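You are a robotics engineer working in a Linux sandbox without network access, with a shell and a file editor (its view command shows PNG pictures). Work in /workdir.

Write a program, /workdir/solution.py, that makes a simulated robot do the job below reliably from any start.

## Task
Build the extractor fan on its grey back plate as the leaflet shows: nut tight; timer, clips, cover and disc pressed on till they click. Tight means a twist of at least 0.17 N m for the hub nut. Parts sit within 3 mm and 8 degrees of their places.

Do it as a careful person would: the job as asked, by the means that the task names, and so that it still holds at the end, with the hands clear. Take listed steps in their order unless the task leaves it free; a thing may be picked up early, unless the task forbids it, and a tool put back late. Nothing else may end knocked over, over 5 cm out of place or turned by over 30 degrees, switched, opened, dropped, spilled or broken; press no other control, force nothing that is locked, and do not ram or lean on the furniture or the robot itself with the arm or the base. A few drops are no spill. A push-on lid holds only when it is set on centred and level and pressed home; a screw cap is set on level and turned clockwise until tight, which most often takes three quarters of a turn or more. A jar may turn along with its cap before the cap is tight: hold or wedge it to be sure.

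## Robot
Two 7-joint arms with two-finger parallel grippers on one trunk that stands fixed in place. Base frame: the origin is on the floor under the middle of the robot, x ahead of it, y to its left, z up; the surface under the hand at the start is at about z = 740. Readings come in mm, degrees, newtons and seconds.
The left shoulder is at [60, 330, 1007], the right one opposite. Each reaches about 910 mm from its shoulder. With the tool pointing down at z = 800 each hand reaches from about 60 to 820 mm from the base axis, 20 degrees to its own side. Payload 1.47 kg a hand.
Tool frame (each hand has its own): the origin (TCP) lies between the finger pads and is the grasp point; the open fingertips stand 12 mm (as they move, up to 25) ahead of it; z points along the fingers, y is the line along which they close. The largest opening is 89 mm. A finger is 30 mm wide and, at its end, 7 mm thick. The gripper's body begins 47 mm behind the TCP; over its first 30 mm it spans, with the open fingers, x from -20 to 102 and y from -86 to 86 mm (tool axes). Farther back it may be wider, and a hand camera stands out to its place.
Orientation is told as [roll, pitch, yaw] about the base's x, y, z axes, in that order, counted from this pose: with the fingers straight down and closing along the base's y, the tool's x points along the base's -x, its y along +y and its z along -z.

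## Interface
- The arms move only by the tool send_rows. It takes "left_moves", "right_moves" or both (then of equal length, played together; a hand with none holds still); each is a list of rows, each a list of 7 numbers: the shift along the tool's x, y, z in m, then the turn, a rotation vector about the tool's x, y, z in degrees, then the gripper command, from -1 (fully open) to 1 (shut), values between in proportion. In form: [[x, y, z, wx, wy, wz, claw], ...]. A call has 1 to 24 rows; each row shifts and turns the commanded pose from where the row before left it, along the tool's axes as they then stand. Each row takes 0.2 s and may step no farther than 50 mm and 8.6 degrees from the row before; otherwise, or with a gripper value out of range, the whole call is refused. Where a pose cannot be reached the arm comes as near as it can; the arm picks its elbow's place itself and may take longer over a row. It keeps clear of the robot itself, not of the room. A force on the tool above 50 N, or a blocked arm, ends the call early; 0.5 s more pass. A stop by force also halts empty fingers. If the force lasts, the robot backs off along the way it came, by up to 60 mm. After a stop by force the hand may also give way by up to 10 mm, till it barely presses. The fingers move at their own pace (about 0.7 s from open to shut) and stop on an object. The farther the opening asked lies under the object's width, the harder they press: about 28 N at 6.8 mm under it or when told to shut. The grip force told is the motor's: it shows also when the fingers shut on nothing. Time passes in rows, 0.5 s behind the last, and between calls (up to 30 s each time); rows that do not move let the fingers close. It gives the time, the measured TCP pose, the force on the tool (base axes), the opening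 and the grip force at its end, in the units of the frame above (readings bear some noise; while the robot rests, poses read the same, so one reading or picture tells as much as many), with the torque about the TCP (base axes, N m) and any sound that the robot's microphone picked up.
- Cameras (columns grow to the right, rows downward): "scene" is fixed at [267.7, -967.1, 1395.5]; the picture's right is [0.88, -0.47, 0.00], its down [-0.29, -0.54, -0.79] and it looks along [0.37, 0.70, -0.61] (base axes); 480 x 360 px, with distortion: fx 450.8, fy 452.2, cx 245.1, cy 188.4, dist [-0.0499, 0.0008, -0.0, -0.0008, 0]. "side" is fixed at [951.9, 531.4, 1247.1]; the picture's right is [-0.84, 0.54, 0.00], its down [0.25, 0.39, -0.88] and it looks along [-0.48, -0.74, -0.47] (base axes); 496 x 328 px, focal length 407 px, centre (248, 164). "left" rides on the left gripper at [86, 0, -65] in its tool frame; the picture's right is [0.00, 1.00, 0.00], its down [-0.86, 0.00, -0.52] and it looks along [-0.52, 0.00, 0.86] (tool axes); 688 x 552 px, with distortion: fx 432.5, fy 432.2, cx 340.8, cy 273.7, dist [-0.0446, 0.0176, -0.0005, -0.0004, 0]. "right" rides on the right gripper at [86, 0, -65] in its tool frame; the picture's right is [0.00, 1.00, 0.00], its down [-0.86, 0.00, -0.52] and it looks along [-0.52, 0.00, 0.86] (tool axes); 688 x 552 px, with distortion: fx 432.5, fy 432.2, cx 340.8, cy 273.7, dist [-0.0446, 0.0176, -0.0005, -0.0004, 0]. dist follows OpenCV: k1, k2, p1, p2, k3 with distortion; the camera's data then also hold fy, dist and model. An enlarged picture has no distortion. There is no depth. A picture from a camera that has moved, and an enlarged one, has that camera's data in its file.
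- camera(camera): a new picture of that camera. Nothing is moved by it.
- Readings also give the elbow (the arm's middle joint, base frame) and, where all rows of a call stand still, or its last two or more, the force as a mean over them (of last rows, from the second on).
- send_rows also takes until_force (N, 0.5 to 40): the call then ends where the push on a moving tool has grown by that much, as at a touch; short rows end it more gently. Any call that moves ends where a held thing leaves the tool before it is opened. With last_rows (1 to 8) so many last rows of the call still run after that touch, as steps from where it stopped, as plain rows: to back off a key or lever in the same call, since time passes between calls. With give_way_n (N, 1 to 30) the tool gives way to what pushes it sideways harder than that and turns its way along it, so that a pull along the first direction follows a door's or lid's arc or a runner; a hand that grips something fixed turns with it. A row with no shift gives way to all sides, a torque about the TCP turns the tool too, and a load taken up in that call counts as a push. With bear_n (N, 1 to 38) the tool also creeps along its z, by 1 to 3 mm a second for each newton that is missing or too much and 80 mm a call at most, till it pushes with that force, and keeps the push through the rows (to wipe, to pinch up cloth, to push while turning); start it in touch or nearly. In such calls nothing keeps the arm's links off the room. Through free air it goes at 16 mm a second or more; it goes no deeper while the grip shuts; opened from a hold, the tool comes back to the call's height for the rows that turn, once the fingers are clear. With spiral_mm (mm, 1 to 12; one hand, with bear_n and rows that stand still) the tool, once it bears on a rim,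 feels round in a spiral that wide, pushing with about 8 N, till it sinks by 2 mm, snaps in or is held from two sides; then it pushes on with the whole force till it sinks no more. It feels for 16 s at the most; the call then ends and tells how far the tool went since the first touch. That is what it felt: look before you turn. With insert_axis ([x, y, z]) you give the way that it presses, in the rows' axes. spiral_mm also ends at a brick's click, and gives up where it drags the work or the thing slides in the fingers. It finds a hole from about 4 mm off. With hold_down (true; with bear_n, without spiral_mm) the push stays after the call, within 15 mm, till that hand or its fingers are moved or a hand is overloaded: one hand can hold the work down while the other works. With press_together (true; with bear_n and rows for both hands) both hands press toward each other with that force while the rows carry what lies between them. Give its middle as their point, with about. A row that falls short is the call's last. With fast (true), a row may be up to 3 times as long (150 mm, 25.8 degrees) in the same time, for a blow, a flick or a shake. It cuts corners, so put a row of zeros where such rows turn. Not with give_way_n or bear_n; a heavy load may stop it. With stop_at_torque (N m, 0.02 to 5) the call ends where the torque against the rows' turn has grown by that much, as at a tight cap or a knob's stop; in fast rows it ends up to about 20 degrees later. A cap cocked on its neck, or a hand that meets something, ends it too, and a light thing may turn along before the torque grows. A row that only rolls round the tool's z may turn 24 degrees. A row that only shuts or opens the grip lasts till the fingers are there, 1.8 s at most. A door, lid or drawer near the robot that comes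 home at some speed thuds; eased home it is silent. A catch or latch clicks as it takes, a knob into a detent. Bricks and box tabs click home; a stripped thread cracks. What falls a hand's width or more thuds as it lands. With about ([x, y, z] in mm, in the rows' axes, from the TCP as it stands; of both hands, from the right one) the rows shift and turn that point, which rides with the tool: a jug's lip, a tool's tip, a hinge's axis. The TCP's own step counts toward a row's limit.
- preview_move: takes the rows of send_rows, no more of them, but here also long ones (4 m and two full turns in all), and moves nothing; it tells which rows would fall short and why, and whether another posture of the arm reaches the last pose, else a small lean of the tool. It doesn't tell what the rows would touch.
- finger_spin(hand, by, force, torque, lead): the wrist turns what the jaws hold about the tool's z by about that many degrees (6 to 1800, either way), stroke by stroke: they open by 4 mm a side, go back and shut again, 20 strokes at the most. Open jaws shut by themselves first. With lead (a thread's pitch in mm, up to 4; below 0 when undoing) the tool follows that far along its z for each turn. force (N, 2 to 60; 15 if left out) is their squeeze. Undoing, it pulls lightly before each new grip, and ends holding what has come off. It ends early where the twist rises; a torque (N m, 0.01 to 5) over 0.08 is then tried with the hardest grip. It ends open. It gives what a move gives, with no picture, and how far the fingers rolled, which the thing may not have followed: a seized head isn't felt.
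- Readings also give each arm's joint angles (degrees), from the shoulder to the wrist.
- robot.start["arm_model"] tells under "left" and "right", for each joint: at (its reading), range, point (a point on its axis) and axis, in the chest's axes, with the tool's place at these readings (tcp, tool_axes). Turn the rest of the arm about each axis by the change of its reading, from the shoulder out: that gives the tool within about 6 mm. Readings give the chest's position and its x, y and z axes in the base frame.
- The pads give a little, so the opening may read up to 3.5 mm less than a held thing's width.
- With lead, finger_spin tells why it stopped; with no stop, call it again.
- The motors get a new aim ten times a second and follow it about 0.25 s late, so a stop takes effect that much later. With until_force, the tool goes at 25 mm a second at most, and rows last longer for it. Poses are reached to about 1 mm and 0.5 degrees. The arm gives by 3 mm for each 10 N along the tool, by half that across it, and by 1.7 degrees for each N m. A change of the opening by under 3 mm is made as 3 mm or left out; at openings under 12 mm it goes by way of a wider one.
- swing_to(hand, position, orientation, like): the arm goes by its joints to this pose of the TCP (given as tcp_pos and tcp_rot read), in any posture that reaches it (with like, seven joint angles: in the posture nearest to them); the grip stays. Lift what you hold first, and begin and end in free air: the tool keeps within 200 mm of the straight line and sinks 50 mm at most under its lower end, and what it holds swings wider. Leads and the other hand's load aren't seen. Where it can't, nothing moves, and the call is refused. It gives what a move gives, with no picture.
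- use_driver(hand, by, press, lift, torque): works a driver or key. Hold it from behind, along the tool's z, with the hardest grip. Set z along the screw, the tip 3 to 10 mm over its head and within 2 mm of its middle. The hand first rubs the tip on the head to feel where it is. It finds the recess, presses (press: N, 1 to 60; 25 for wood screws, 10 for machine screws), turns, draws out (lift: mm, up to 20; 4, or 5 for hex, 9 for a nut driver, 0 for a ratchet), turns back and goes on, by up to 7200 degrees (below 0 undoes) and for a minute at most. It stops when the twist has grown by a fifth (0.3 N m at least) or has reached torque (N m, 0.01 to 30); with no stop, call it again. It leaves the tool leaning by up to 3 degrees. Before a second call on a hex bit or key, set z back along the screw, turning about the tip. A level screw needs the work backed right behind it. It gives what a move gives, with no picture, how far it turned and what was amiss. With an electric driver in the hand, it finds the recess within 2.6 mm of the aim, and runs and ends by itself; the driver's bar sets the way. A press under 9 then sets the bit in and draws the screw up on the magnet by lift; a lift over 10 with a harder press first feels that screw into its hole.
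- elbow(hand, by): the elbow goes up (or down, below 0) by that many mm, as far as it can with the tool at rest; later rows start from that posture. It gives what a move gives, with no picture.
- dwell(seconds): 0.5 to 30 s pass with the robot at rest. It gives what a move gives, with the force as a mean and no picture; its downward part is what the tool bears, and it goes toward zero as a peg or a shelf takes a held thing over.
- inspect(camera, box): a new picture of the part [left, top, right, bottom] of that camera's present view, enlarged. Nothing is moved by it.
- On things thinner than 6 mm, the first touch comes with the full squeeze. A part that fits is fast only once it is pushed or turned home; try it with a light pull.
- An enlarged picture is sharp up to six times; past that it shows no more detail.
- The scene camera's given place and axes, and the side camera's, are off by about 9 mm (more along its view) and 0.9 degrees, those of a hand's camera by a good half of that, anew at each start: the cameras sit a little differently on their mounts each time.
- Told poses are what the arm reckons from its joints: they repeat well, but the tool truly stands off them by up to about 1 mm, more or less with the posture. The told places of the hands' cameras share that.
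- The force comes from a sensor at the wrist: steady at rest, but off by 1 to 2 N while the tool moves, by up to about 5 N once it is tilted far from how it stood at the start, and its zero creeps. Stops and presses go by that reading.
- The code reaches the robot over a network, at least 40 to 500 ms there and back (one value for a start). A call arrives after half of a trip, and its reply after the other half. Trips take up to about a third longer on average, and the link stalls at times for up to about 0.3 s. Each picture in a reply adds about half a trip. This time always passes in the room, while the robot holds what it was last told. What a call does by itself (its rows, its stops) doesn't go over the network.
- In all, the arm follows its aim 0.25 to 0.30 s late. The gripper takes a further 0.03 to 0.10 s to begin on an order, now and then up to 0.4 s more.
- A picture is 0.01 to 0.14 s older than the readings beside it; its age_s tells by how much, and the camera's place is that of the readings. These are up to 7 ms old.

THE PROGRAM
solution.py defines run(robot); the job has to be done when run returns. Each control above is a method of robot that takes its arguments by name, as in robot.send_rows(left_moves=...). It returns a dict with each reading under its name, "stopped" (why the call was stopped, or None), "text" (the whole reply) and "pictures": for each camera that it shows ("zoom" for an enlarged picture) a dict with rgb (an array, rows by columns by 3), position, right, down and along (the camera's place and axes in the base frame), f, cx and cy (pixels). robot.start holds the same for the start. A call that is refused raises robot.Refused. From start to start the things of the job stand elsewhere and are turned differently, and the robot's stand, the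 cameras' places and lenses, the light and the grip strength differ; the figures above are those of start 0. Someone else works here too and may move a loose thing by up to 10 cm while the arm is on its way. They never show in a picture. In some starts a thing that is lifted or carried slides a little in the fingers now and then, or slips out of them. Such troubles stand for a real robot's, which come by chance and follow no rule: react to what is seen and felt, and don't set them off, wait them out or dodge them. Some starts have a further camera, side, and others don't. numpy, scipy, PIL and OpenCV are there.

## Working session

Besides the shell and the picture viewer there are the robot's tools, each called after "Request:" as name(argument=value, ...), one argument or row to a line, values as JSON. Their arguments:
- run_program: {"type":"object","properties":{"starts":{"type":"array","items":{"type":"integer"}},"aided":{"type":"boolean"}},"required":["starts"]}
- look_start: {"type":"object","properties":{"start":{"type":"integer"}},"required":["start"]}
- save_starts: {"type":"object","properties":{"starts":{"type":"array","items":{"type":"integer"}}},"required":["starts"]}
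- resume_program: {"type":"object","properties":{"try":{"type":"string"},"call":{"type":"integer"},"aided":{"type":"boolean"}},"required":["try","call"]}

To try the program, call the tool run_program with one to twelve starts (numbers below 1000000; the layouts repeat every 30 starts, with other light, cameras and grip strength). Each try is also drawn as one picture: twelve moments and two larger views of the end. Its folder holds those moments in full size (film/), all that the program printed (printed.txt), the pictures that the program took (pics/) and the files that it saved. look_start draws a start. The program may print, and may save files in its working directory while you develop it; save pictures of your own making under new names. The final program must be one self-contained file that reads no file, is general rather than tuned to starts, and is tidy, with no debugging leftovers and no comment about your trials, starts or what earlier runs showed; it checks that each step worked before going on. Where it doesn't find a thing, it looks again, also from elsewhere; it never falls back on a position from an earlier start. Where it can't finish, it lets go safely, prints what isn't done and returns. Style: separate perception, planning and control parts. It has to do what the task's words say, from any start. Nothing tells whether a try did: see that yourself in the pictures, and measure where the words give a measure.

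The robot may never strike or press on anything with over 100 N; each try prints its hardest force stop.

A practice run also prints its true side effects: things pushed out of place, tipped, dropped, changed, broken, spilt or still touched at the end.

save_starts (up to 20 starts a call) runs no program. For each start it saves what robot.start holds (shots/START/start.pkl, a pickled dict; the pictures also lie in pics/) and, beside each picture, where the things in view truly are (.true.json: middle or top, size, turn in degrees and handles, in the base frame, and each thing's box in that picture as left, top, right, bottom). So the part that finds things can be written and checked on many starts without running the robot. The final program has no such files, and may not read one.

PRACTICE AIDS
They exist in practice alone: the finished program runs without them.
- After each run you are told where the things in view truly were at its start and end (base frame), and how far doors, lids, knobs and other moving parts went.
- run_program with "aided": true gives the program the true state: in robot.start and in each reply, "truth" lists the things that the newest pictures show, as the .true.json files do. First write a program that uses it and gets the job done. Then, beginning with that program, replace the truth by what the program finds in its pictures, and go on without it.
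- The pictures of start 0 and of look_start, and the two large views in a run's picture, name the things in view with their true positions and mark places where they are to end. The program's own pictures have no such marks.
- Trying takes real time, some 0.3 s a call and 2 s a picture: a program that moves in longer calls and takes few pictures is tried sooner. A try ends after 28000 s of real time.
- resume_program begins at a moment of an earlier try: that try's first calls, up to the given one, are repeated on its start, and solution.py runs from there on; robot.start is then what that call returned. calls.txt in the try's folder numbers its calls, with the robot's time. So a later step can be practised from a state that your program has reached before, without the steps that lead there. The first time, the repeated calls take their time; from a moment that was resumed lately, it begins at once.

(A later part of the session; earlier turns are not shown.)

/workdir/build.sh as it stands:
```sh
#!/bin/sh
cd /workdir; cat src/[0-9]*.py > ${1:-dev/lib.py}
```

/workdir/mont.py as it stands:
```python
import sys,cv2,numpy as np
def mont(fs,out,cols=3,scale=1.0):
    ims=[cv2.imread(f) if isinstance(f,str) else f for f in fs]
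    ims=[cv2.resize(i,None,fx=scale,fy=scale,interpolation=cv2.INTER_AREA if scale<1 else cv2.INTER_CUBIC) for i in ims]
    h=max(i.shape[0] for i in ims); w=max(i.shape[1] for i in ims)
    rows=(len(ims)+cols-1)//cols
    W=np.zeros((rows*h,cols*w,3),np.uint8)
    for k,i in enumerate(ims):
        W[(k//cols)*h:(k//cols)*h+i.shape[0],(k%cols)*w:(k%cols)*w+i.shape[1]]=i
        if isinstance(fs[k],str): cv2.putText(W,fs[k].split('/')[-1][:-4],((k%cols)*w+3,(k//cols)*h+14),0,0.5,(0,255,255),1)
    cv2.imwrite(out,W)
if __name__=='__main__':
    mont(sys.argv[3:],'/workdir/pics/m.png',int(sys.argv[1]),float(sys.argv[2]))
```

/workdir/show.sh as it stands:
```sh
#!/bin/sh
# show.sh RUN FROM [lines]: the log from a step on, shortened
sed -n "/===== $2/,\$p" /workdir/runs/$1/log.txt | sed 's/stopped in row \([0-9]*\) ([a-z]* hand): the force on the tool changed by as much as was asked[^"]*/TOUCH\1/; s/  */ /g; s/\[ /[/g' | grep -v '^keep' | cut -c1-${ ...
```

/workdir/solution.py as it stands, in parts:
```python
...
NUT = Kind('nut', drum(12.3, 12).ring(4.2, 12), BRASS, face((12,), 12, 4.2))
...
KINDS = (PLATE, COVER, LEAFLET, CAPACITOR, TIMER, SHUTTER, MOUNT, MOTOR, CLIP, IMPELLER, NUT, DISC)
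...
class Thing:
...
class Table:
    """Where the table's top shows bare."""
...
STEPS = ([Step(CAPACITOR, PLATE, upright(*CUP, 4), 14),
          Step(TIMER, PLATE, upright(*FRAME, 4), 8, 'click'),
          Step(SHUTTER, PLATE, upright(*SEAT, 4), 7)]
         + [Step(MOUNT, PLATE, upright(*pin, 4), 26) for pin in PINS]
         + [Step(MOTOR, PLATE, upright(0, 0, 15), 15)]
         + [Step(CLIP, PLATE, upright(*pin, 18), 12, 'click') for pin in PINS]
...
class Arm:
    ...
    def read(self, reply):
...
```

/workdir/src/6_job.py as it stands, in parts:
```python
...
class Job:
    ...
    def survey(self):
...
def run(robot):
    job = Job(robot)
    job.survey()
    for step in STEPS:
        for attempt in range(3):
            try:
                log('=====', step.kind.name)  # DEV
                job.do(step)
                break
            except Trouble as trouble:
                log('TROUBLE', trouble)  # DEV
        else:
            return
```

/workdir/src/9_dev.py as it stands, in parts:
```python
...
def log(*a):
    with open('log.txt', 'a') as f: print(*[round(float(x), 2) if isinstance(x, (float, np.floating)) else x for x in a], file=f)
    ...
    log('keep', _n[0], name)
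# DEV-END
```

```bash
cd /workdir; ./show.sh 016_start1 impeller 140 330; ls runs/016_start1 | tr '\n' ' '
```

```text
===== impeller
grasp impeller 0.4 [0. -0. 42.43 -166.3 -68.88 -0. ] 225
 . 351.0 r [540.1 120.2 835.7] [-0.4 -0.2 -135. ] F [-0.1 0.3 -0.5] T 0.0 g 41.2 0.0 j [-30. 25. -15.]
 . 352.1 r [540.2 120.2 836.1] [-0.4 -0.1 -135. ] F [0. 0.5 -0.3] T 0.0 g 41.2 0.2 j [-30. 25. -15.]
refit impeller [0.14 -1.05 -0. 0. 0. 0. ] 0.88
 . 353.8 r [541.1 118.6 810. ] [0.2 0.1 -135. ] F [0.1 0.1 -0.5] T 0.0 g 41.2 0.1 j [-30. 26. -15.]
 . 355.6 r [541.7 118.4 782.6] [0.2 0.1 -135. ] F [0.1 0.2 -0.3] T 0.0 g 41.2 0.0 j [-28. 26. -15.]
at grasp [0.18 0.22 -0.05 -0.2 0.1 0. ]
 . 357.0 r [541.7 118.3 782.5] [0.2 0.1 -135. ] F [0.1 0.3 -0.3] T 0.0 g 29.6 28.1 j [-28. 26. -15.]
 . 358.3 r [541.4 118.1 807.9] [0.2 0.1 -135. ] F [0.1 0.3 -0.8] T 0.0 g 29.6 27.5 j [-29. 25. -15.]
 . 362.4 r [363.7 -193.4 881.1] [0.4 0. -144.1] F [0. 0.2 -0.4] T 0.0 g 29.6 28.2 j [-41. -22. 6.]
 . 363.5 r [363.8 -193.4 881.1] [0.4 0. -144.1] F [-0.2 0.2 -0.7] T 0.0 g 29.6 27.8 j [-41. -22. 6.]
held impeller [0.02 -0.09 -0.09 0.08 0.08 0. ] 0.89
refit motor [1.16 -6.06 0.06 0. 0. -0.4 ] 0.57
 . 365.4 r [367.1 -188.9 866.7] [0.4 0. -144.6] F [-0.5 -0.1 -0.6] T 0.0 g 29.6 28.0 j [-42. -21. 6.]
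 . 366.4 r [367.1 -188.8 866.9] [0.4 0. -144.6] F [-0.2 -0.1 -0.5] T 0.01 g 29.6 27.8 j [-42. -21. 6.]
over seat [0.29 -0.36 41.66 -0.1 -0.07 0.17]
 . 370.4 r [367.4 -188.4 825.6] [0.4 0. -144.6] F [-0.3 0. 0.3] T 0.0 g 29.6 28.1 j [-46. -18. 3.] TOUCH15
down [0.52 0.08 0.36 -0.1 -0.07 0.17]
 . 371.8 r [367. -188.4 825.4] [0.1 -0.1 -144.8] F [0. 0.1 0. ] T 0.0 g 37.6 0.1 j [-46. -17. 2.]
 . 373.2 r [367. -188.7 880.5] [0.2 0. -144.8] F [0.1 0.1 -0.2] T -0.01 g 37.6 0.0 j [-40. -20. 5.]
 . 374.3 r [367.1 -188.7 880.2] [0.2 -0.1 -144.8] F [0. 0.1 -0.3] T -0.01 g 37.6 0.1 j [-40. -20. 5.]
===== nut
grasp nut 1.66 [0. -0. 27.6 -155.88 -90. -0. ] 195
 . 378.6 r [272. 147.4 823.2] [-0.1 -0.1 -120.2] F [-0.1 0.3 -0.5] T 0.0 g 37.6 0.1 j [-24. 13. -3.]
 . 379.6 r [272. 147. 823.3] [-0.1 -0.1 -120.2] F [0. 0.2 -0.4] T 0.0 g 37.6 0.2 j [-24. 13. -3.]
refit nut [-0.2 -0.73 -0.14 0. 0. 0. ] 0.8
 . 381.4 r [271.4 146.3 795.4] [-0.1 -0.1 -120.2] F [0. 0.2 -0.3] T 0.0 g 37.6 0.0 j [-22. 14. -4.]
 . 383.2 r [270.9 146.6 767.2] [-0.1 -0.1 -120.2] F [0.2 0.2 -0.4] T -0.01 g 37.6 0.1 j [-22. 18. -6.]
at grasp [0.38 0.07 0.22 0.1 -0.1 0.2 ]
 . 384.6 r [270.8 146.6 767.8] [-0.1 -0.1 -120.2] F [-0.2 0.2 -0.6] T 0.0 g 24.8 28.2 j [-22. 18. -6.]
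 . 385.9 r [271.1 146.6 793.2] [-0.1 -0.1 -120.2] F [-0.1 0.2 -1. ] T 0.0 g 24.8 28.4 j [-23. 15. -4.]
 . 390.0 r [367.8 -188.8 865.6] [-0.3 -0.1 -160. ] F [-0.3 0.2 -0.5] T 0.0 g 24.8 27.9 j [-41. -19. 19.]
 . 391.1 r [367.7 -189. 865.4] [-0.3 -0.1 -159.9] F [-0.2 0. -0.5] T 0.0 g 24.8 28.3 j [-41. -19. 19.]
held nut [-0.05 -0.05 0.17 -0.09 0.07 0. ] 0.82
refit motor [-0.02 0.34 -0.12 0. 0. 0.01] 0.65
 . 392.7 r [367.2 -188.4 851.4] [-0.3 -0.1 -159.9] F [0. 0.2 -0.7] T 0.0 g 24.8 28.2 j [-44. -19. 19.]
over seat [-0.09 0.46 13.42 0.12 0.05 0.06]
 . 394.1 r [367.3 -188.1 845.3] [-0.3 -0.1 -159.9] F [-0.1 0.4 0. ] T -0.01 g 24.8 28.3 j [-44. -19. 19.] TOUCH4
down [-0.2 0.76 7.32 0.12 0.05 0.06]
 . 444.4 r [366.9 -188. 843.2] [-0.8 -0.3 -160.3] F [-0.1 0.2 -0.2] T -0.01 g 38.0 0.0 j [-5. -1. 5.] fingers rolled: 720.0 strokes: 6
time: 444.4
left_tcp_pos: [300.9, 400.2, 1060.2]
left_tcp_rot: [0.1, -0.1, 179.8]
left_force: [0.0, -0.6, -0.5]
left_mean force: [0.06, -0.51, -0.66]
left_wrist_torque: [0.08, -0.01, 0.01]
left_finger_gap: 88.8
left_grip_force: 0.0
left_joint angles: [50.6, -64.6, -35.2, 135.7, -32.0, 102.1, 26.1]
left_elbow: [-73.0, 538.9, 1171.1]
right_tcp_pos: [366.9, -188.0, 843.2]
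right_tcp_rot: [-0.8, -0.3, -160.3]
right_force: [-0.1, 0.2, -0.2]
right_mean force: [0.04, 0.02, -0.35]
right_wrist_torque: [-0.02, -0.03, -0.01]
right_finger_gap: 38.0
right_grip_force: 0.0
right_joint angles: [29.7, -13.2, -5.4, 153.4, -0.7, 39.9, 5.3]
right_elbow: [48.8, -342.1, 1303.9]
chest position: [-0.0, 0.0, 1006.9]
chest axes: [[1.0, 0.0, 0.0], [0.0, 1.0, 0.0], [0.0, 0.0, 1.0]]
fingers rolled: 720.0
strokes: 6
 . 445.5 r [366.9 -188. 843.2] [-0.8 -0.3 -160.3] F [0.1 0. -0.1] T -0.01 g 38.0 0.1 j [-5. -1. 5.]
 . 507.4 r [367.3 -188.1 839.7] [-0.2 -0.2 39.8] F [-0.3 0.2 -0.2] T 0.0 g 38.0 0.1 j [29. 11. 157.] fingers rolled: 1060.0 strokes: 7
time: 507.4
left_tcp_pos: [300.9, 400.2, 1060.2]
left_tcp_rot: [0.1, -0.1, 179.8]
left_force: [-0.1, -0.3, -0.3]
left_mean force: [-0.1, -0.34, -0.28]
left_wrist_torque: [0.04, -0.03, -0.01]
left_finger_gap: 88.8
left_grip_force: 0.0
left_joint angles: [50.5, -64.6, -35.1, 135.7, -32.0, 102.1, 26.0]
left_elbow: [-73.0, 538.9, 1172.1]
right_tcp_pos: [367.3, -188.1, 839.7]
right_tcp_rot: [-0.2, -0.2, 39.8]
right_force: [-0.3, 0.2, -0.2]
right_mean force: [-0.1, 0.07, -0.07]
right_wrist_torque: [-0.02, -0.05, 0.0]
right_finger_gap: 38.0
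right_grip_force: 0.1
right_joint angles: [-3.2, -14.5, 29.1, 153.8, 10.9, 39.2, 156.8]
right_elbow: [32.1, -303.0, 1301.9]
chest position: [-0.0, 0.0, 1006.9]
chest axes: [[1.0, 0.0, 0.0], [0.0, 1.0, 0.0], [0.0, 0.0, 1.0]]
fingers rolled: 1060.0
strokes: 7
 . 508.9 r [367.3 -188.1 839.7] [-0.2 -0.2 39.8] F [-0.2 0. 0.1] T 0.0 g 32.0 0.0 j [29. 11. 157.]
 . 510.3 r [366.8 -188.3 894.6] [-0.2 -0.3 39.9] F [-0.1 0.1 -0.2] T 0.0 g 32.0 0.0 j [27. 13. 155.]
 . 511.4 r [367. -188.4 894.2] [-0.2 -0.2 39.8] F [-0.1 -0.1 -0.1] T 0.0 g 32.0 0.1 j [27. 13. 155.]
===== cover
grasp cover 0.2 [0. -0. 112.69 -0. -180. -0. ] -180
 . 518.1 r [507.2 -422.9 901.8] [0. -0.3 127.8] F [-0.1 0.1 -0.1] T 0.0 g 56.0 0.0 j [-1. 0. 40.]
 . 520.9 r [568.6 -524.8 905.7] [0. -0.4 172.6] F [0. 0.2 0. ] T 0.0 g 56.0 0.0 j [-2. 0. -14.]
 . 522.0 r [568.5 -524.6 905.8] [0. -0.3 172.5] F [0. 0.1 0.1] T 0.0 g 56.0 0.1 j [-2. 0. -14.]
refit cover [0.42 0.61 -0.42 0. 0. -0.16] 0.7
 . 524.2 r [568.3 -524.9 868.2] [-0.3 0.2 173. ] F [-0.1 -0.1 0. ] T 0.0 g 56.0 0.1 j [-1. 1. -15.]
 . 525.8 r [568.6 -524.3 852.3] [-0.3 0.2 173. ] F [-0.1 0. 0. ] T 0.0 g 56.0 0.1 j [-1. 1. -15.]
at grasp [0.09 -0.54 -0.02 0.3 0.2 -0.31]
 . 527.2 r [568.5 -524.4 852.4] [-0.2 0.2 173. ] F [-0.5 0.2 0.3] T 0.09 g 42.8 28.0 j [-1. 1. -15.]
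 . 528.4 r [567.9 -524.6 877.1] [-0.2 0.1 173. ] F [-0.3 0.1 -1.9] T -0.01 g 42.8 27.9 j [-2. 1. -15.]
 . 533.4 r [364.4 -189. 883. ] [-0.3 0. -172.8] F [-0.3 0.1 -1.7] T 0.0 g 42.8 27.9 j [22. 11. 9.]
 . 534.5 r [364.2 -188.8 883. ] [0. 0.3 -172.8] F [-0.2 0. -1.9] T 0.0 g 42.8 27.9 j [23. 10. 10.]
held cover [-0.21 0.29 -0.5 0.06 0.25 0.01] 0.66
 . 536.0 r [364.7 -188.3 868. ] [0. 0.3 -172.8] F [0.1 -0.1 -1.7] T 0.0 g 42.8 28.4 j [23. 10. 10.]
 . 537.0 r [365.3 -188.8 868.4] [-0.3 -0.1 -172.8] F [0. 0.1 -1.7] T 0.0 g 42.8 27.9 j [23. 10. 10.]
 . 538.1 r [365.3 -188.8 868.4] [-0.3 -0.1 -172.8] F [0.1 0. -1.6] T 0.0 g 42.8 27.6 j [23. 10. 10.]
 . 539.1 r [365.3 -188.8 868.4] [-0.3 -0.1 -172.8] F [-0.1 0. -1.5] T 0.0 g 42.8 27.7 j [23. 10. 10.]
 . 540.1 r [364.6 -188.3 868.7] [-0.3 -0.1 -172.8] F [0. -0.3 -1.8] T 0.0 g 42.8 27.6 j [23. 10. 10.]
over seat [0.1 -0.82 11.93 -0.16 -0.05 0.08]
 . 541.5 r [365.1 -188.3 865.4] [-0.3 0. -172.8] F [0.4 -0.2 0.5] T 0.02 g 42.8 27.8 j [23. 10. 10.] TOUCH4
down [-0.59 -0.76 8.63 -0.16 0.05 0.08]
 . 542.9 r [366.4 -187.6 865.2] [-0.2 0.2 -172.9] F [-3.5 -1.4 15.9] T -0.03 g 42.8 27.8 j [23. 10. 10.]
pressed [-2.36 -1.11 8.43 -0.06 0.25 -0.02]
 . 544.4 r [367.7 -187.2 863.5] [0.1 0.3 -172.9] F [-10.4 -5. 35.9] T -0.04 g 42.8 27.9 j [23. 10. 10.]
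pressed [-3.9 -0.77 6.73 0.24 0.36 -0.02]
 . 546.8 r [368. -187.3 863.6] [0.1 0.2 -172.9] F [-0.3 -0.1 -0.1] T 0.0 g 52.4 0.0 j [23. 10. 10.]
 . 548.3 r [364.9 -188.8 901. ] [0.1 0. -172.9] F [-0.2 0.2 0. ] T -0.01 g 52.4 0.0 j [22. 10. 10.]
 . 549.4 r [365.1 -188.7 900.9] [0.1 0. -172.9] F [-0.3 -0.2 0.1] T 0.0 g 52.4 0.0 j [22. 10. 10.]
===== disc
grasp disc 0.44 [0. -0. 25.6 -178.46 23.49 0. ] -150
 . 553.9 r [629.1 -295.4 819.6] [0.2 0. 165.1] F [0. 0. 0.4] T 0.0 g 68.4 0.2 j [12. -8. 24.]
 . 555.0 r [628.7 -295.2 819.5] [0.2 0. 165.1] F [-0.1 0. 0.1] T 0.0 g 68.4 0.0 j [12. -8. 24.]
refit disc [-0.53 -1.13 0.62 0. 0. 0. ] 0.76
 . 556.7 r [628.1 -297. 796.2] [0. -0.4 164.6] F [0.1 0. 0.1] T -0.01 g 68.4 0.1 j [11. -8. 24.]
 . 558.8 r [628.5 -296.9 764.8] [0.2 0.1 164.7] F [-0.2 0. 0.3] T 0.0 g 68.4 0.0 j [10. -9. 25.]
at grasp [0.01 0.67 0.93 -0.2 0.1 0.3 ]
 . 560.2 r [628.6 -296.8 765.1] [0.2 0.1 164.7] F [-0.3 0.1 0.4] T 0.0 g 55.6 27.8 j [10. -9. 25.]
 . 561.4 r [628.6 -297.1 789.8] [0.2 0.1 164.7] F [-0.2 0.2 0.1] T 0.0 g 55.6 27.9 j [11. -8. 24.]
 . 565.4 r [364.3 -189.8 888.6] [-0.2 0.1 -158.6] F [0. 0.1 0. ] T 0.0 g 55.6 27.6 j [22. 11. -5.]
 . 566.5 r [364.2 -189.7 888.6] [-0.2 0.1 -158.6] F [-0.1 0. -0.2] T 0.0 g 55.6 27.8 j [22. 11. -5.]
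held disc [-0.23 -0.02 0.01 0.1 0.21 0. ] 0.86
refit cover [-2.3 -5.26 0.46 0. 0. 0.19] 0.26
TROUBLE the cover is not where it was
===== disc
grasp disc 0.43 [0. -0. 25.6 -178.46 23.49 0. ] -150
 . 570.8 r [363.5 -190.1 944.8] [-0.4 0.4 -158.2] F [0.1 0.1 0.1] T 0.0 g 68.0 0.1 j [20. 11. -6.]
 . 571.9 r [363.5 -190. 944.6] [-0.4 0.3 -158.1] F [-0.2 0. 0.1] T -0.01 g 68.0 0.0 j [20. 11. -6.]
calls.txt film film.png k001.pkl k001_refit_capacitor.jpg k002.pkl k002_held_capacitor.jpg k003.pkl k003_refit_plate.jpg k004.pkl k004_done_capacitor.jpg k005.pkl k005_refit_timer.jpg k006.pkl k006_held_timer.jpg k007.pkl k007_refit_plate.jpg k008.pkl k008_done_timer.jpg k009.pkl k009_refit_shutter.jpg k010.pkl k010_held_shutter.jpg k011.pkl k011_refit_plate.jpg k012.pkl k012_done_shutter.jpg k013.pkl k013_refit_mount.jpg k014.pkl k014_held_mount.jpg k015.pkl k015_refit_plate.jpg k016.pkl k016_done_mount.jpg k017.pkl k017_refit_mount.jpg k018.pkl k018_held_mount.jpg k019.pkl k019_refit_plate.jpg k020.pkl k020_done_mount.jpg k021.pkl k021_refit_mount.jpg k022.pkl k022_held_mount.jpg k023.pkl k023_refit_plate.jpg k024.pkl k024_done_mount.jpg k025.pkl k025_refit_motor.jpg k026.pkl k026_held_motor.jpg k027.pkl k027_refit_plate.jpg k028.pkl k028_done_motor.jpg k029.pkl k029_refit_clip.jpg k030.pkl k030_held_clip.jpg k031.pkl k031_refit_plate.jpg k032.pkl k032_done_clip.jpg k033.pkl k033_refit_clip.jpg k034.pkl k034_held_clip.jpg k035.pkl k035_refit_plate.jpg k036.pkl k036_done_clip.jpg k037.pkl k037_refit_clip.jpg k038.pkl k038_held_clip.jpg k039.pkl k039_refit_plate.jpg k040.pkl k040_done_clip.jpg k041.pkl k041_refit_impeller.jpg k042.pkl k042_held_impeller.jpg k043.pkl k043_refit_motor.jpg k044.pkl k044_done_impeller.jpg k045.pkl k045_refit_nut.jpg k046.pkl k046_held_nut.jpg k047.pkl k047_refit_motor.jpg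 k048.pkl k048_nut_.jpg k049.pkl k049_done_nut.jpg k050.pkl k050_refit_cover.jpg k051.pkl k051_held_cover.jpg k052.pkl k052_done_cover.jpg k053.pkl k053_refit_disc.jpg k054.pkl k054_held_disc.jpg k055.pkl k055_refit_cover.jpg k056.pkl k056_refit_disc.jpg k057.pkl k057_refit_disc.jpg log.txt pics printed.txt solution.py 
```

View /workdir/runs/016_start1/film.png

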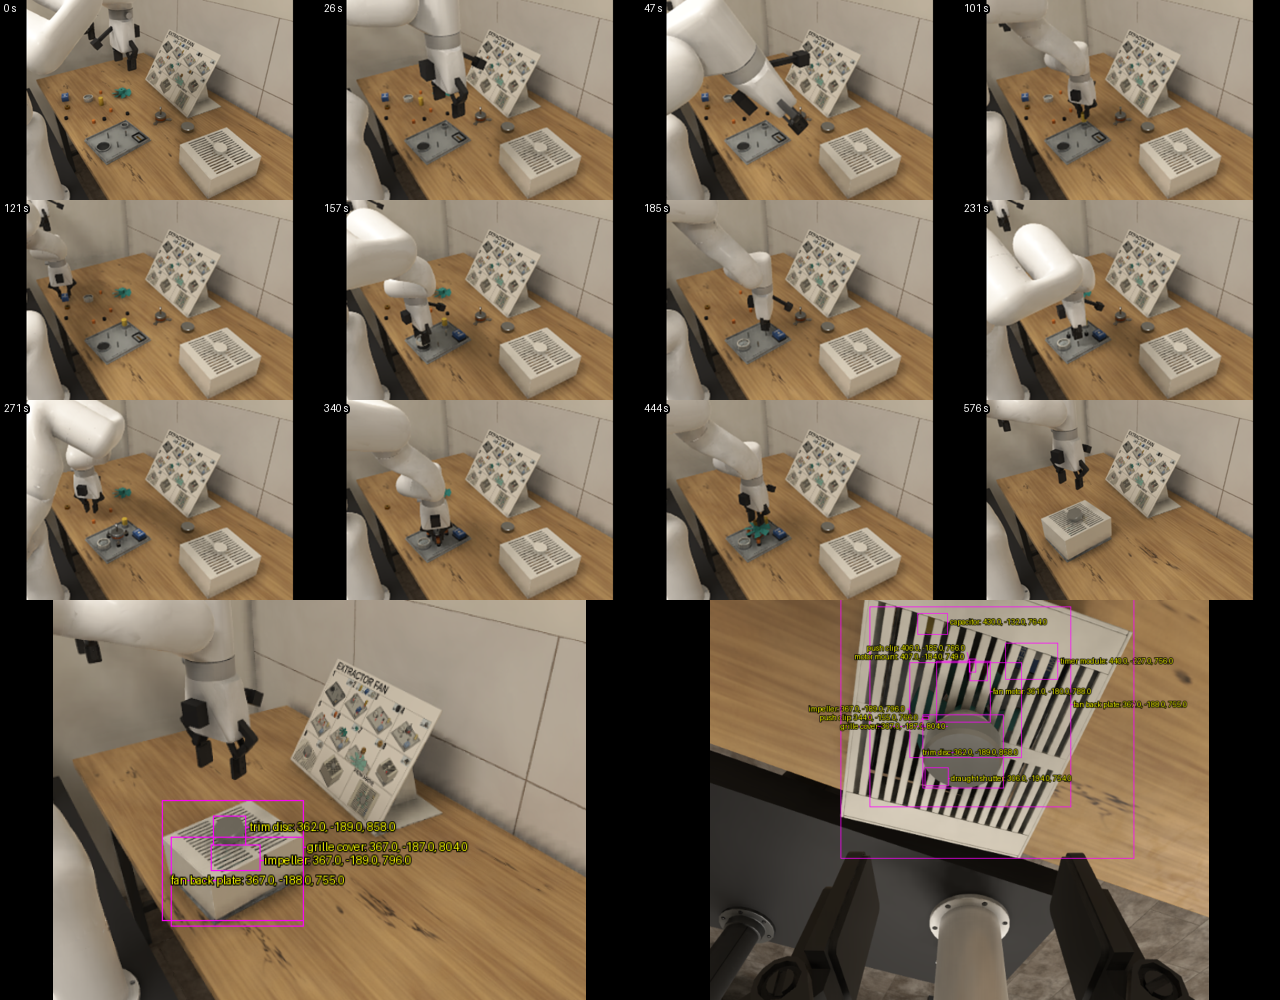

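```bash
cd /workdir; R=runs/016_start1; python3 mont.py 2 0.62 $R/k046_held_nut.jpg $R/k047_refit_motor.jpg $R/k048_nut_.jpg $R/k049_done_nut.jpg $R/k051_held_cover.jpg $R/k055_refit_cover.jpg; grep -n "finger_spin" $R/calls.txt | cut -c1-200; cat $R/printed.txt; ./show.sh 016_start1 capacitor 400 | grep -vE '^ \. .*j \[[^]]*\]$' | grep -E "=====|refit back|refit motor|down|pressed|heard|left the|TROUBLE" | cut -c1-200 | head -70
```

```text
262:262 444.4 s finger_spin
265:265 507.4 s finger_spin
===== capacitor
refit back plate [-1.07 -1.07 -0.39 0. 0. -0.09] 0.51
down [-0.05 0.03 -0.04 -0.17 -0.15 0.03]
===== timer
refit back plate [0.86 0.49 0.41 0. 0. -0.01] 0.66
down [0.54 -0.03 4.94 -0.04 -0.08 -0. ]
 . 134.9 r [434.7 -232.8 780.4] [0.2 0.2 -83.9] F [-6.2 -1.6 18. ] T -0.01 g 32.0 27.5 j [-53. 17. -94.] heard: snap
pressed [-1.87 -0.7 -0.06 -0.05 0.12 -0.1 ]
===== shutter
refit back plate [1.36 1.08 0.21 0. 0. 0.43] 0.73
down [0.65 0.59 -0.29 0.05 0.03 0.07]
===== mount
refit back plate [0.82 -0.23 -0.1 0. 0. 0.03] 0.6
down [0.32 -0.45 22.45 0.02 0.14 0.08]
===== mount
refit back plate [0.33 -0.05 -0.01 0. 0. -0.1 ] 0.72
down [0.12 0.78 -0.25 -0.05 -0.17 -0.12]
===== mount
refit back plate [0.83 1.71 -0.08 0. 0. -0.15] 0.67
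down [-0.02 0.64 -0.2 0.09 0.09 -0.07]
===== motor
refit motor [-0.84 -0.26 -0.05 0. 0. -0.14] 0.77
refit back plate [0.83 0.49 -0.2 0. 0. -0.54] 0.58
down [0.33 0.2 0.68 0.22 -0.16 -0.03]
===== clip
refit back plate [0.56 0.36 0.49 0. 0. 0.45] 0.6
down [-0.07 0.09 2.75 0.15 0. -0.08]
 . 286.5 r [403.3 -187.9 785.9] [-0.1 -0.4 -173.6] F [-4.3 -4. 18.4] T 0.01 g 14.8 28.2 j [-99. -43. 47.] heard: snap
pressed [0.35 1.09 1.35 0.08 -0.21 0.03]
===== clip
refit back plate [0.17 0.79 -0.13 0. 0. -0.05] 0.53
down [-0.24 0.34 2.83 -0.04 -0.29 -0.22]
 . 313.1 r [338.6 -153.6 786.6] [0.1 -0.6 125.8] F [-4.4 -3.2 18.1] T -0.03 g 14.8 28.1 j [-73. -24. 103.] heard: snap
pressed [-1.9 1.71 1.01 -0.04 -0. -0.32]
===== clip
refit back plate [1.53 2.95 0.2 0. 0. 0.77] 0.53
down [0.59 -0.04 2.66 -0.23 -0.02 -0.09]
 . 341.1 r [349.3 -228.2 787.6] [0.3 -0.7 -113.4] F [-4.4 -2.2 19. ] T -0.01 g 14.8 28.0 j [-47. -20. -32.] heard: snap
pressed [2.93 0.45 0.98 -0.09 -0.3 0.01]
===== impeller
refit motor [1.16 -6.06 0.06 0. 0. -0.4 ] 0.57
down [0.52 0.08 0.36 -0.1 -0.07 0.17]
===== nut
refit motor [-0.02 0.34 -0.12 0. 0. 0.01] 0.65
down [-0.2 0.76 7.32 0.12 0.05 0.06]
===== cover
down [-0.59 -0.76 8.63 -0.16 0.05 0.08]
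pressed [-2.36 -1.11 8.43 -0.06 0.25 -0.02]
pressed [-3.9 -0.77 6.73 0.24 0.36 -0.02]
===== disc
TROUBLE the cover is not where it was
===== disc
TROUBLE the disc is not where it was
===== disc
TROUBLE the disc is not where it was
```

View /workdir/pics/m.png

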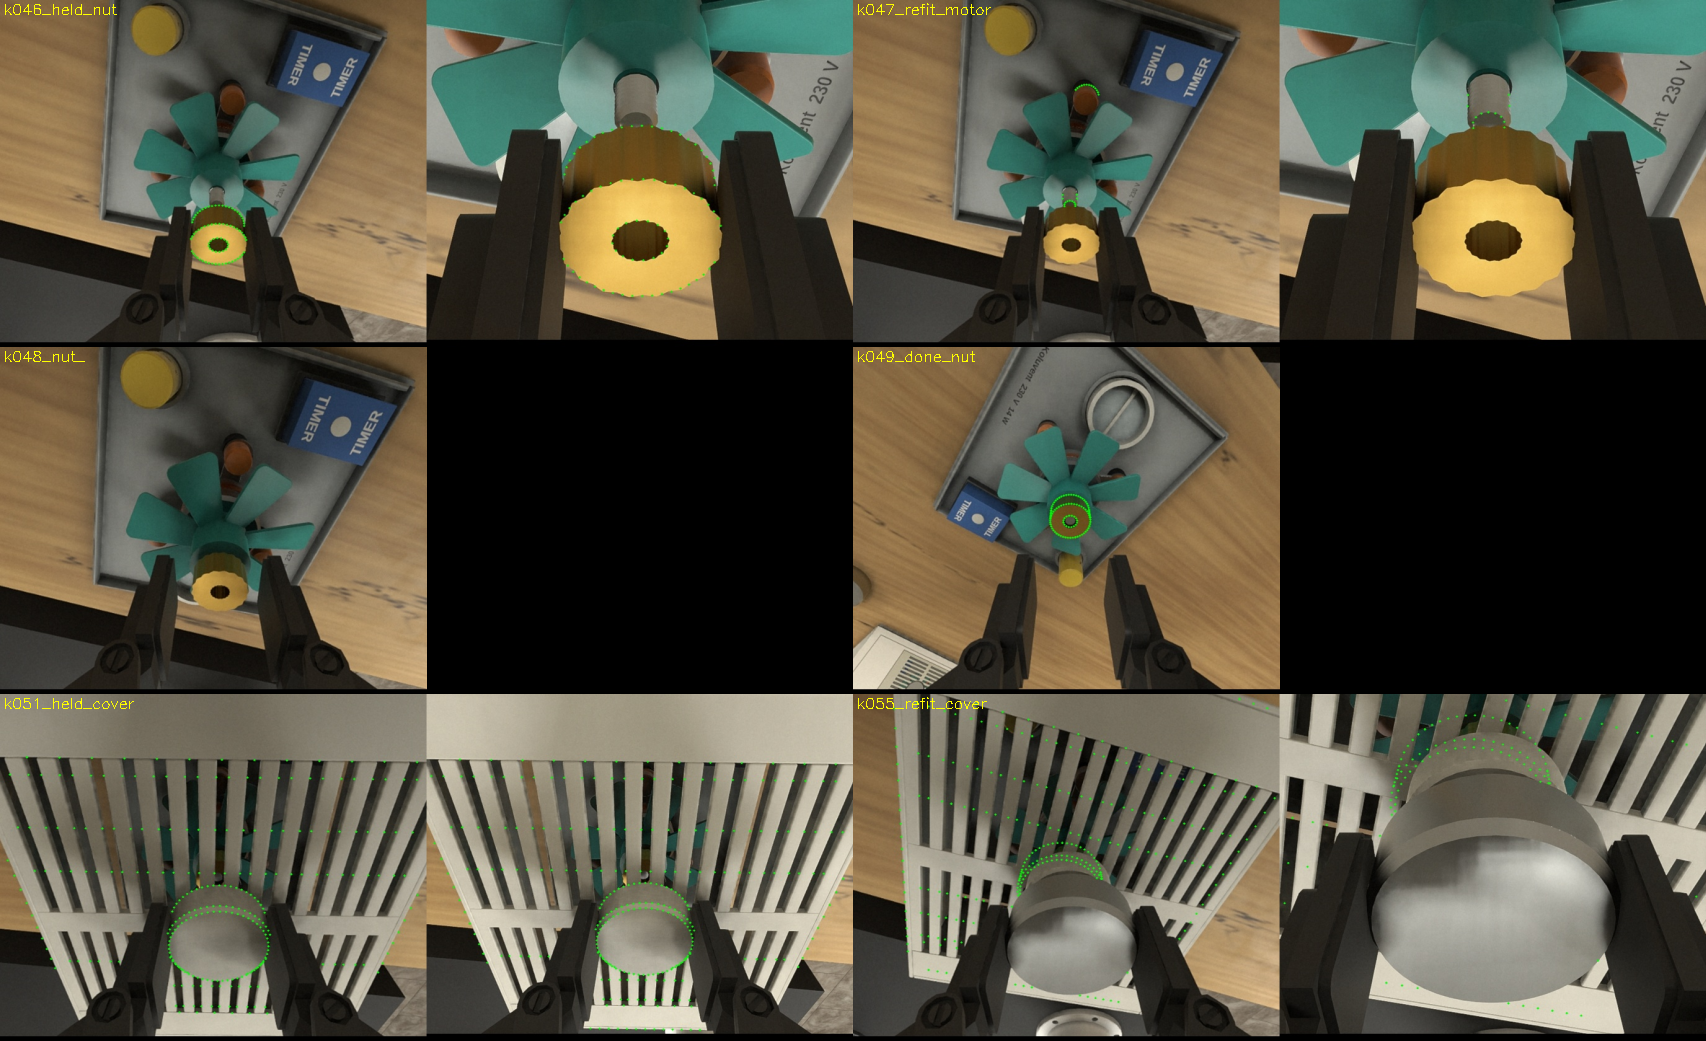

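```bash
cd /workdir; grep -B3 -A5 "heard: snap" runs/016_start1/log.txt | sed 's/stopped in row \([0-9]*\) ([a-z]* hand): the force on the tool changed by as much as was asked[^"]*/TOUCH\1/; s/  */ /g' | cut -c1-170; ./show.sh 016_start1 mount 26 | cut -c1-170; tail -12 runs/016_start1/log.txt | cut -c1-200; sed -n '283,292p' runs/016_start1/calls.txt
```

```text
over seat [-0.11 0.13 10.94 -0.04 0.02 -0. ]
 . 133.5 r [ 432.5 -233.7 785.4] [ 0. 0.2 -83.8] F [-0.4 0.4 -1.7] T -0.02 g 32.0 27.7 j [-55. 14. -92.] TOUCH4
down [ 0.54 -0.03 4.94 -0.04 -0.08 -0. ]
 . 134.9 r [ 434.7 -232.8 780.4] [ 0.2 0.2 -83.9] F [-6.2 -1.6 18. ] T -0.01 g 32.0 27.5 j [-53. 17. -94.] heard: snap
pressed [-1.87 -0.7 -0.06 -0.05 0.12 -0.1 ]
 . 136.8 r [ 434.9 -232.8 780.4] [ 0.1 0.2 -83.8] F [-0.2 0.3 0.1] T -0.01 g 40.0 0.0 j [-53. 17. -94.]
 . 138.2 r [ 432.8 -234.1 829.1] [ 0.2 0.2 -83.9] F [-0.4 0.2 0.2] T -0.01 g 40.0 0.0 j [-58. -6. -77.]
 . 139.3 r [ 433. -234.2 828.9] [ 0.1 0.2 -83.8] F [-0.1 0.1 0. ] T -0.01 g 40.0 0.0 j [-59. -6. -77.]
keep 8 done
--
over seat [ 0.1 0.36 15.55 0.15 0. 0.02]
 . 285.1 r [ 402.4 -188.5 787.3] [ -0.3 -0.5 -173.7] F [-0.3 0.1 0.8] T 0.0 g 14.8 28.7 j [-98. -43. 47.] TOUCH7
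down [-0.07 0.09 2.75 0.15 0. -0.08]
 . 286.5 r [ 403.3 -187.9 785.9] [ -0.1 -0.4 -173.6] F [-4.3 -4. 18.4] T 0.01 g 14.8 28.2 j [-99. -43. 47.] heard: snap
pressed [ 0.35 1.09 1.35 0.08 -0.21 0.03]
 . 288.8 r [ 403.3 -187.9 786. ] [ -0.1 -0.4 -173.6] F [-0.1 0.2 -0.3] T 0.0 g 23.1 0.1 j [-99. -43. 47.]
 . 290.2 r [ 401.9 -188.8 834.9] [ -0.2 -0.3 -173.5] F [ 0.1 0.3 -0.4] T -0.01 g 23.1 0.0 j [-80. -38. 44.]
 . 291.3 r [ 401.9 -188.9 834.8] [ -0.1 -0.4 -173.6] F [-0.2 0.1 -0.3] T 0.0 g 23.1 0.0 j [-80. -38. 44.]
keep 32 done
--
over seat [-0.09 0.06 15.43 -0.04 -0.29 -0.22]
 . 311.6 r [ 337. -154.9 788.4] [ 0.3 -0.4 125.9] F [ 0.2 0.3 -0.2] T 0.0 g 14.8 28.0 j [-72. -25. 104.] TOUCH7
down [-0.24 0.34 2.83 -0.04 -0.29 -0.22]
 . 313.1 r [ 338.6 -153.6 786.6] [ 0.1 -0.6 125.8] F [-4.4 -3.2 18.1] T -0.03 g 14.8 28.1 j [-73. -24. 103.] heard: snap
pressed [-1.9 1.71 1.01 -0.04 -0. -0.32]
 . 314.9 r [ 338.5 -153.7 786.6] [ 0.1 -0.5 125.8] F [ 0. -0.1 -0.4] T 0.0 g 22.8 0.0 j [-72. -24. 104.]
 . 316.4 r [ 336.7 -154.6 836.9] [ 0. -0.5 125.8] F [ 0.1 0.1 -0.5] T 0.0 g 22.8 0.2 j [-58. -31. 109.]
 . 317.5 r [ 336.8 -154.7 836.6] [ 0.1 -0.5 125.8] F [ 0.1 0.1 -0.4] T 0.0 g 22.8 0.0 j [-58. -30. 109.]
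keep 36 done
--
over seat [-0.48 -0.25 15.26 -0.23 -0.02 0.01]
 . 339.7 r [ 347.4 -229.4 789.3] [ 0.2 -1. -113.5] F [-0.1 0.1 0.8] T 0.0 g 14.8 27.8 j [-47. -21. -32.] TOUCH7
down [ 0.59 -0.04 2.66 -0.23 -0.02 -0.09]
 . 341.1 r [ 349.3 -228.2 787.6] [ 0.3 -0.7 -113.4] F [-4.4 -2.2 19. ] T -0.01 g 14.8 28.0 j [-47. -20. -32.] heard: snap
pressed [ 2.93 0.45 0.98 -0.09 -0.3 0.01]
 . 343.4 r [ 349.2 -228.4 787.7] [ 0.3 -0.6 -113.5] F [-0.2 0. -0.4] T 0.0 g 23.1 0.0 j [-47. -20. -32.]
 . 344.9 r [ 347.7 -229.5 836.2] [ 0.4 -0.5 -113.5] F [ 0.1 0.3 -0.5] T -0.01 g 23.1 0.0 j [-41. -25. -29.]
 . 345.9 r [ 347.7 -229.6 835.9] [ 0.3 -0.6 -113.5] F [ 0.1 0.4 -0.6] T 0.0 g 23.1 0.0 j [-41. -24. -29.]
keep 40 done
===== mount
grasp mount 2.07 [-0. -0. 27.73 -173.87 -46.59 -0. ] 285
 . 168.5 r [375.1 -36.4 823.1] [0.1 0. -150.2] F [-0.2 -0.2 0.1] T 0.0 g 27.9 0.0 j [-63. 19. -1.]
 . 169.6 r [374.6 -36.8 823.4] [0. 0. -150.2] F [-0.1 -0.2 0. ] T -0.01 g 27.9 0.0 j [-63. 19. -1.]
refit mount [-0.34 -1.3 -0.27 0. 0. 0. ] 0.89
 . 171.3 r [374.3 -38.1 794.1] [0.1 0. -150.2] F [-0.3 0.1 0.2] T 0.0 g 27.9 0.1 j [-56. 26. -6.]
 . 173.1 r [374.8 -37.9 768.4] [0. 0. -149.7] F [-0.3 0.3 0.1] T -0.01 g 27.9 0.0 j [-50. 32. -11.]
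at grasp [-0.03 0.25 -0.27 0. 0. -0.3 ]
 . 175.1 r [374.6 -37.9 768.4] [0. 0. -149.7] F [-0.3 0.1 0.2] T 0.0 g 12.7 8.4 j [-50. 32. -11.]
 . 176.3 r [373.8 -37.8 793.1] [0. 0. -149.7] F [-0.3 0.1 -0.3] T -0.01 g 12.7 8.9 j [-55. 26. -6.]
 . 180.1 r [400.1 -190.3 815.5] [-0.1 0.1 141.7] F [-0.4 0.2 0. ] T 0.0 g 12.7 8.6 j [-102. 23. 44.]
 . 181.2 r [400. -190.5 815.5] [-0.1 0.2 141.8] F [-0.2 -0.1 0. ] T -0.01 g 12.7 8.5 j [-102. 23. 44.]
held mount [-0.47 0.42 0.45 -0.01 0.19 0. ] 0.64
refit back plate [0.82 -0.23 -0.1 0. 0. 0.03] 0.6
 . 183.0 r [400.9 -190. 801.7] [-0.1 -0.3 141.8] F [-0.5 0.1 -0.2] T 0.0 g 12.7 8.5 j [-94. 17. 48.]
 . 184.0 r [400.9 -190. 801.7] [-0.1 -0.3 141.8] F [-0.2 0.1 -0.2] T 0.0 g 12.7 8.7 j [-94. 17. 48.]
 . 185.1 r [401.1 -191.3 801.7] [-0.1 -0.3 141.8] F [-0.5 0. -0.2] T 0.0 g 12.7 8.5 j [-94. 17. 48.]
over seat [0.43 -0.17 29.05 0.02 0.14 0.08]
 . 186.5 r [400.8 -191.3 795.1] [-0.1 -0.3 141.8] F [-0.3 -0.1 0. ] T -0.01 g 14.4 12.3 j [-86. 15. 49.] TOUCH4
down [0.32 -0.45 22.45 0.02 0.14 0.08]
 . 187.9 r [400.9 -191.2 795.1] [-0.1 -0.3 141.8] F [-0.2 -0.2 0. ] T -0.01 g 24.1 0.1 j [-86. 15. 49.]
 . 189.4 r [401.1 -190.4 850.6] [-0.2 -0.3 141.8] F [0. 0.1 0.1] T -0.01 g 24.1 0.1 j [-114. 27. 40.]
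 . 190.5 r [400.9 -190.6 850.5] [-0.1 -0.3 141.8] F [-0.2 0.2 -0.1] T -0.01 g 24.1 0.1 j [-114. 27. 40.]
===== mount
grasp mount 1.87 [-0. -0. 27.73 -166.3 -68.88 -0. ] -15
 . 194.7 r [478.4 -58.4 822.4] [0.1 -0.3 -134.9] F [-0.1 0.2 0.2] T -0.01 g 27.9 0.1 j [-116. -41. 16.]
   . 570.8 r [ 363.5 -190.1  944.8] [  -0.4    0.4 -158.2] F [0.1 0.1 0.1] T 0.0 g 68.0 0.1 j [20. 11. -6.]
   . 571.9 r [ 363.5 -190.   944.6] [  -0.4    0.3 -158.1] F [-0.2  0.   0.1] T -0.01 g 68.0 0.0 j [20. 11. -6.]
refit disc [ 8.5   1.95  0.1   0.   -0.    0.  ] 0.21
keep 56 refit
TROUBLE the disc is not where it was
===== disc
grasp disc 0.34 [   0.     -0.     25.6  -178.46   23.49    0.  ] -150
   . 574.6 r [ 362.4 -190.5 1000.1] [  -0.8    0.3 -157.6] F [0.1 0.1 0. ] T 0.0 g 68.0 0.0 j [18. 10. -7.]
   . 575.7 r [ 362.5 -190.5  999.8] [  -0.8    0.3 -157.6] F [0.1 0.2 0. ] T 0.0 g 68.0 0.0 j [18. 10. -7.]
refit disc [-0.91  8.03 -0.14  0.   -0.    0.  ] 0.18
keep 57 refit
TROUBLE the disc is not where it was
283 536.0 s send_rows
284 537.0 s send_rows
285 538.1 s send_rows
286 539.1 s send_rows
287 540.1 s send_rows
288 541.5 s send_rows
289 542.9 s send_rows
290 544.4 s send_rows
291 546.8 s send_rows
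292 548.3 s send_rows
```

```bash
cd /workdir; python3 - <<'E'
s=open('src/9_dev.py').read()
s=s.replace("# DEV-END",'''class Counted:
    def __init__(self, robot): self._r = robot; self.n = 0
    def __getattr__(self, k):
        v = getattr(self._r, k)
        if k in ('start', 'Refused'): return v
        def f(*a, **kw):
            r = v(*a, **kw); self.n += 1; return r
        return f
def save_state(job, tag):
    ix = {id(t): i for i, t in enumerate(job.things)}
    d = dict(n=job.robot.n, things=[(t.kind.name, t.place) for t in job.things], room=np.minimum(job.table.room, 250).astype(np.uint8), builder=job.builder,
             fitted=[(STEPS.index(s), ix[id(t)]) for s, t in job.fitted.items()],
             arms={s: (a.mount, a.claw, a.aim, ix.get(id(a.load)), a.grip) for s, a in job.arms.items()})
    pickle.dump(d, open(f's_{tag}.pkl', 'wb')); log('state', tag, job.robot.n)
def load_state(job):
    import base64, zlib
    if 'RESUME' not in globals(): return False
    d = pickle.loads(zlib.decompress(base64.b64decode(RESUME))); K = {k.name: k for k in KINDS}
    job.things = [Thing(K[n], p) for n, p in d['things']]; job.table = Table.__new__(Table); job.table.room = d['room'].astype(float); job.builder = d['builder']
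    job.fitted = {STEPS[s]: job.things[t] for s, t in d['fitted']}; job.robot.n = d['n']
    for s, (m, c, aim, l, g) in d['arms'].items():
        a = job.arms[s]; a.mount, a.claw, a.aim, a.load, a.grip = m, c, aim, None if l is None else job.things[l], g
    return True
# DEV-END
''')
open('src/9_dev.py','w').write(s)
s=open('src/6_job.py').read()
s=s.replace("""    job = Job(robot)
    job.survey()
    for step in STEPS:
""","""    robot = Counted(robot)  # DEV
    job = Job(robot)
    if not load_state(job):  # DEV
        job.survey()
    if 'experiment' in globals(): return experiment(job)  # DEV
    for step in STEPS:
        if step in job.fitted: continue  # DEV
        save_state(job, STEPS.index(step))  # DEV
        if step.kind is NUT: return  # DEV
""")
open('src/6_job.py','w').write(s)
E
cat > resume.sh <<'E'
#!/bin/sh
# resume.sh RUN TAG [experiment.py]: solution.py that goes on from a saved state
cd /workdir; ./build.sh solution.py
python3 - "$1" "$2" <<'P'
import sys,base64,zlib,pickle
b=open(f'runs/{sys.argv[1]}/s_{sys.argv[2]}.pkl','rb').read()
open('solution.py','a').write('\nRESUME = %r\n'%base64.b64encode(zlib.compress(b)).decode())
print('call',pickle.loads(b)['n'])
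P
[ -n "$3" ] && cat "$3" >> solution.py
true
E
chmod +x resume.sh; ./build.sh solution.py
```

```text
(no output)
```

Request:
run_program(
  starts=[1],
)

```text
start 1: the program ran to its end; ended at 379 s after 251 calls; force stops 0; side effects: none; picture: runs/017_start1/film.png
truly, at the start (base frame, mm): fan back plate middle [358.0, -197.0, 755.0], turned 6.0 degrees; motor mount middle [477.0, -59.0, 745.0], turned -155.0 degrees; motor mount middle [239.0, 64.0, 745.0], turned -125.0 degrees; motor mount middle [375.0, -37.0, 745.0], turned -38.0 degrees; fan motor middle [578.0, -166.0, 773.0], turned 80.0 degrees; impeller middle [542.0, 118.0, 753.0], turned -2.0 degrees; draught shutter middle [379.0, 158.0, 750.0], turned 38.0 degrees; capacitor middle [414.0, 82.0, 760.0], turned 177.0 degrees; push clip middle [328.0, -32.0, 747.0], turned -21.0 degrees; push clip middle [455.0, 185.0, 747.0], turned -117.0 degrees; push clip middle [426.0, 5.0, 747.0], turned -177.0 degrees; hub nut middle [271.0, 147.0, 746.0], turned -67.0 degrees; timer module middle [289.0, 232.0, 752.0], turned -19.0 degrees; grille cover middle [568.0, -525.0, 791.0], turned 173.0 degrees; trim disc middle [629.0, -296.0, 749.0], turned 0.0 degrees; leaflet middle [793.0, -39.0, 873.0], turned -96.0 degrees
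truly, at the end (base frame, mm): fan back plate middle [367.0, -191.0, 755.0], turned 6.0 degrees; motor mount middle [343.0, -159.0, 749.0], turned -165.0 degrees; motor mount middle [351.0, -227.0, 749.0], turned 145.0 degrees; motor mount middle [407.0, -187.0, 749.0], turned -86.0 degrees; fan motor middle [360.0, -182.0, 788.0], turned 126.0 degrees; impeller middle [367.0, -191.0, 796.0], turned -26.0 degrees; draught shutter middle [305.0, -198.0, 754.0], turned 7.0 degrees; capacitor middle [429.0, -134.0, 764.0], turned 152.0 degrees; push clip middle [406.0, -187.0, 766.0], turned -60.0 degrees; push clip middle [350.0, -228.0, 766.0], turned -93.0 degrees; push clip middle [343.0, -159.0, 766.0], turned 68.0 degrees; hub nut middle [271.0, 147.0, 746.0], turned -67.0 degrees; timer module middle [441.0, -228.0, 757.0], turned 6.0 degrees; grille cover middle [568.0, -525.0, 791.0], turned 173.0 degrees; trim disc middle [629.0, -296.0, 749.0], turned 0.0 degrees; leaflet middle [793.0, -39.0, 873.0], turned -96.0 degrees
```

```bash
cd /workdir; tail -3 runs/017_start1/log.txt; tail -2 runs/017_start1/calls.txt
```

```text
   . 378.7 r [ 366.1 -190.7  880.2] [   0.1   -0.2 -159. ] F [ 0.1  0.  -0.2] T -0.01 g 37.6 0.0 j [-48. -25.  24.]
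keep 44 done
state 11 251
250 378.7 s dwell
251 378.8 s camera
```

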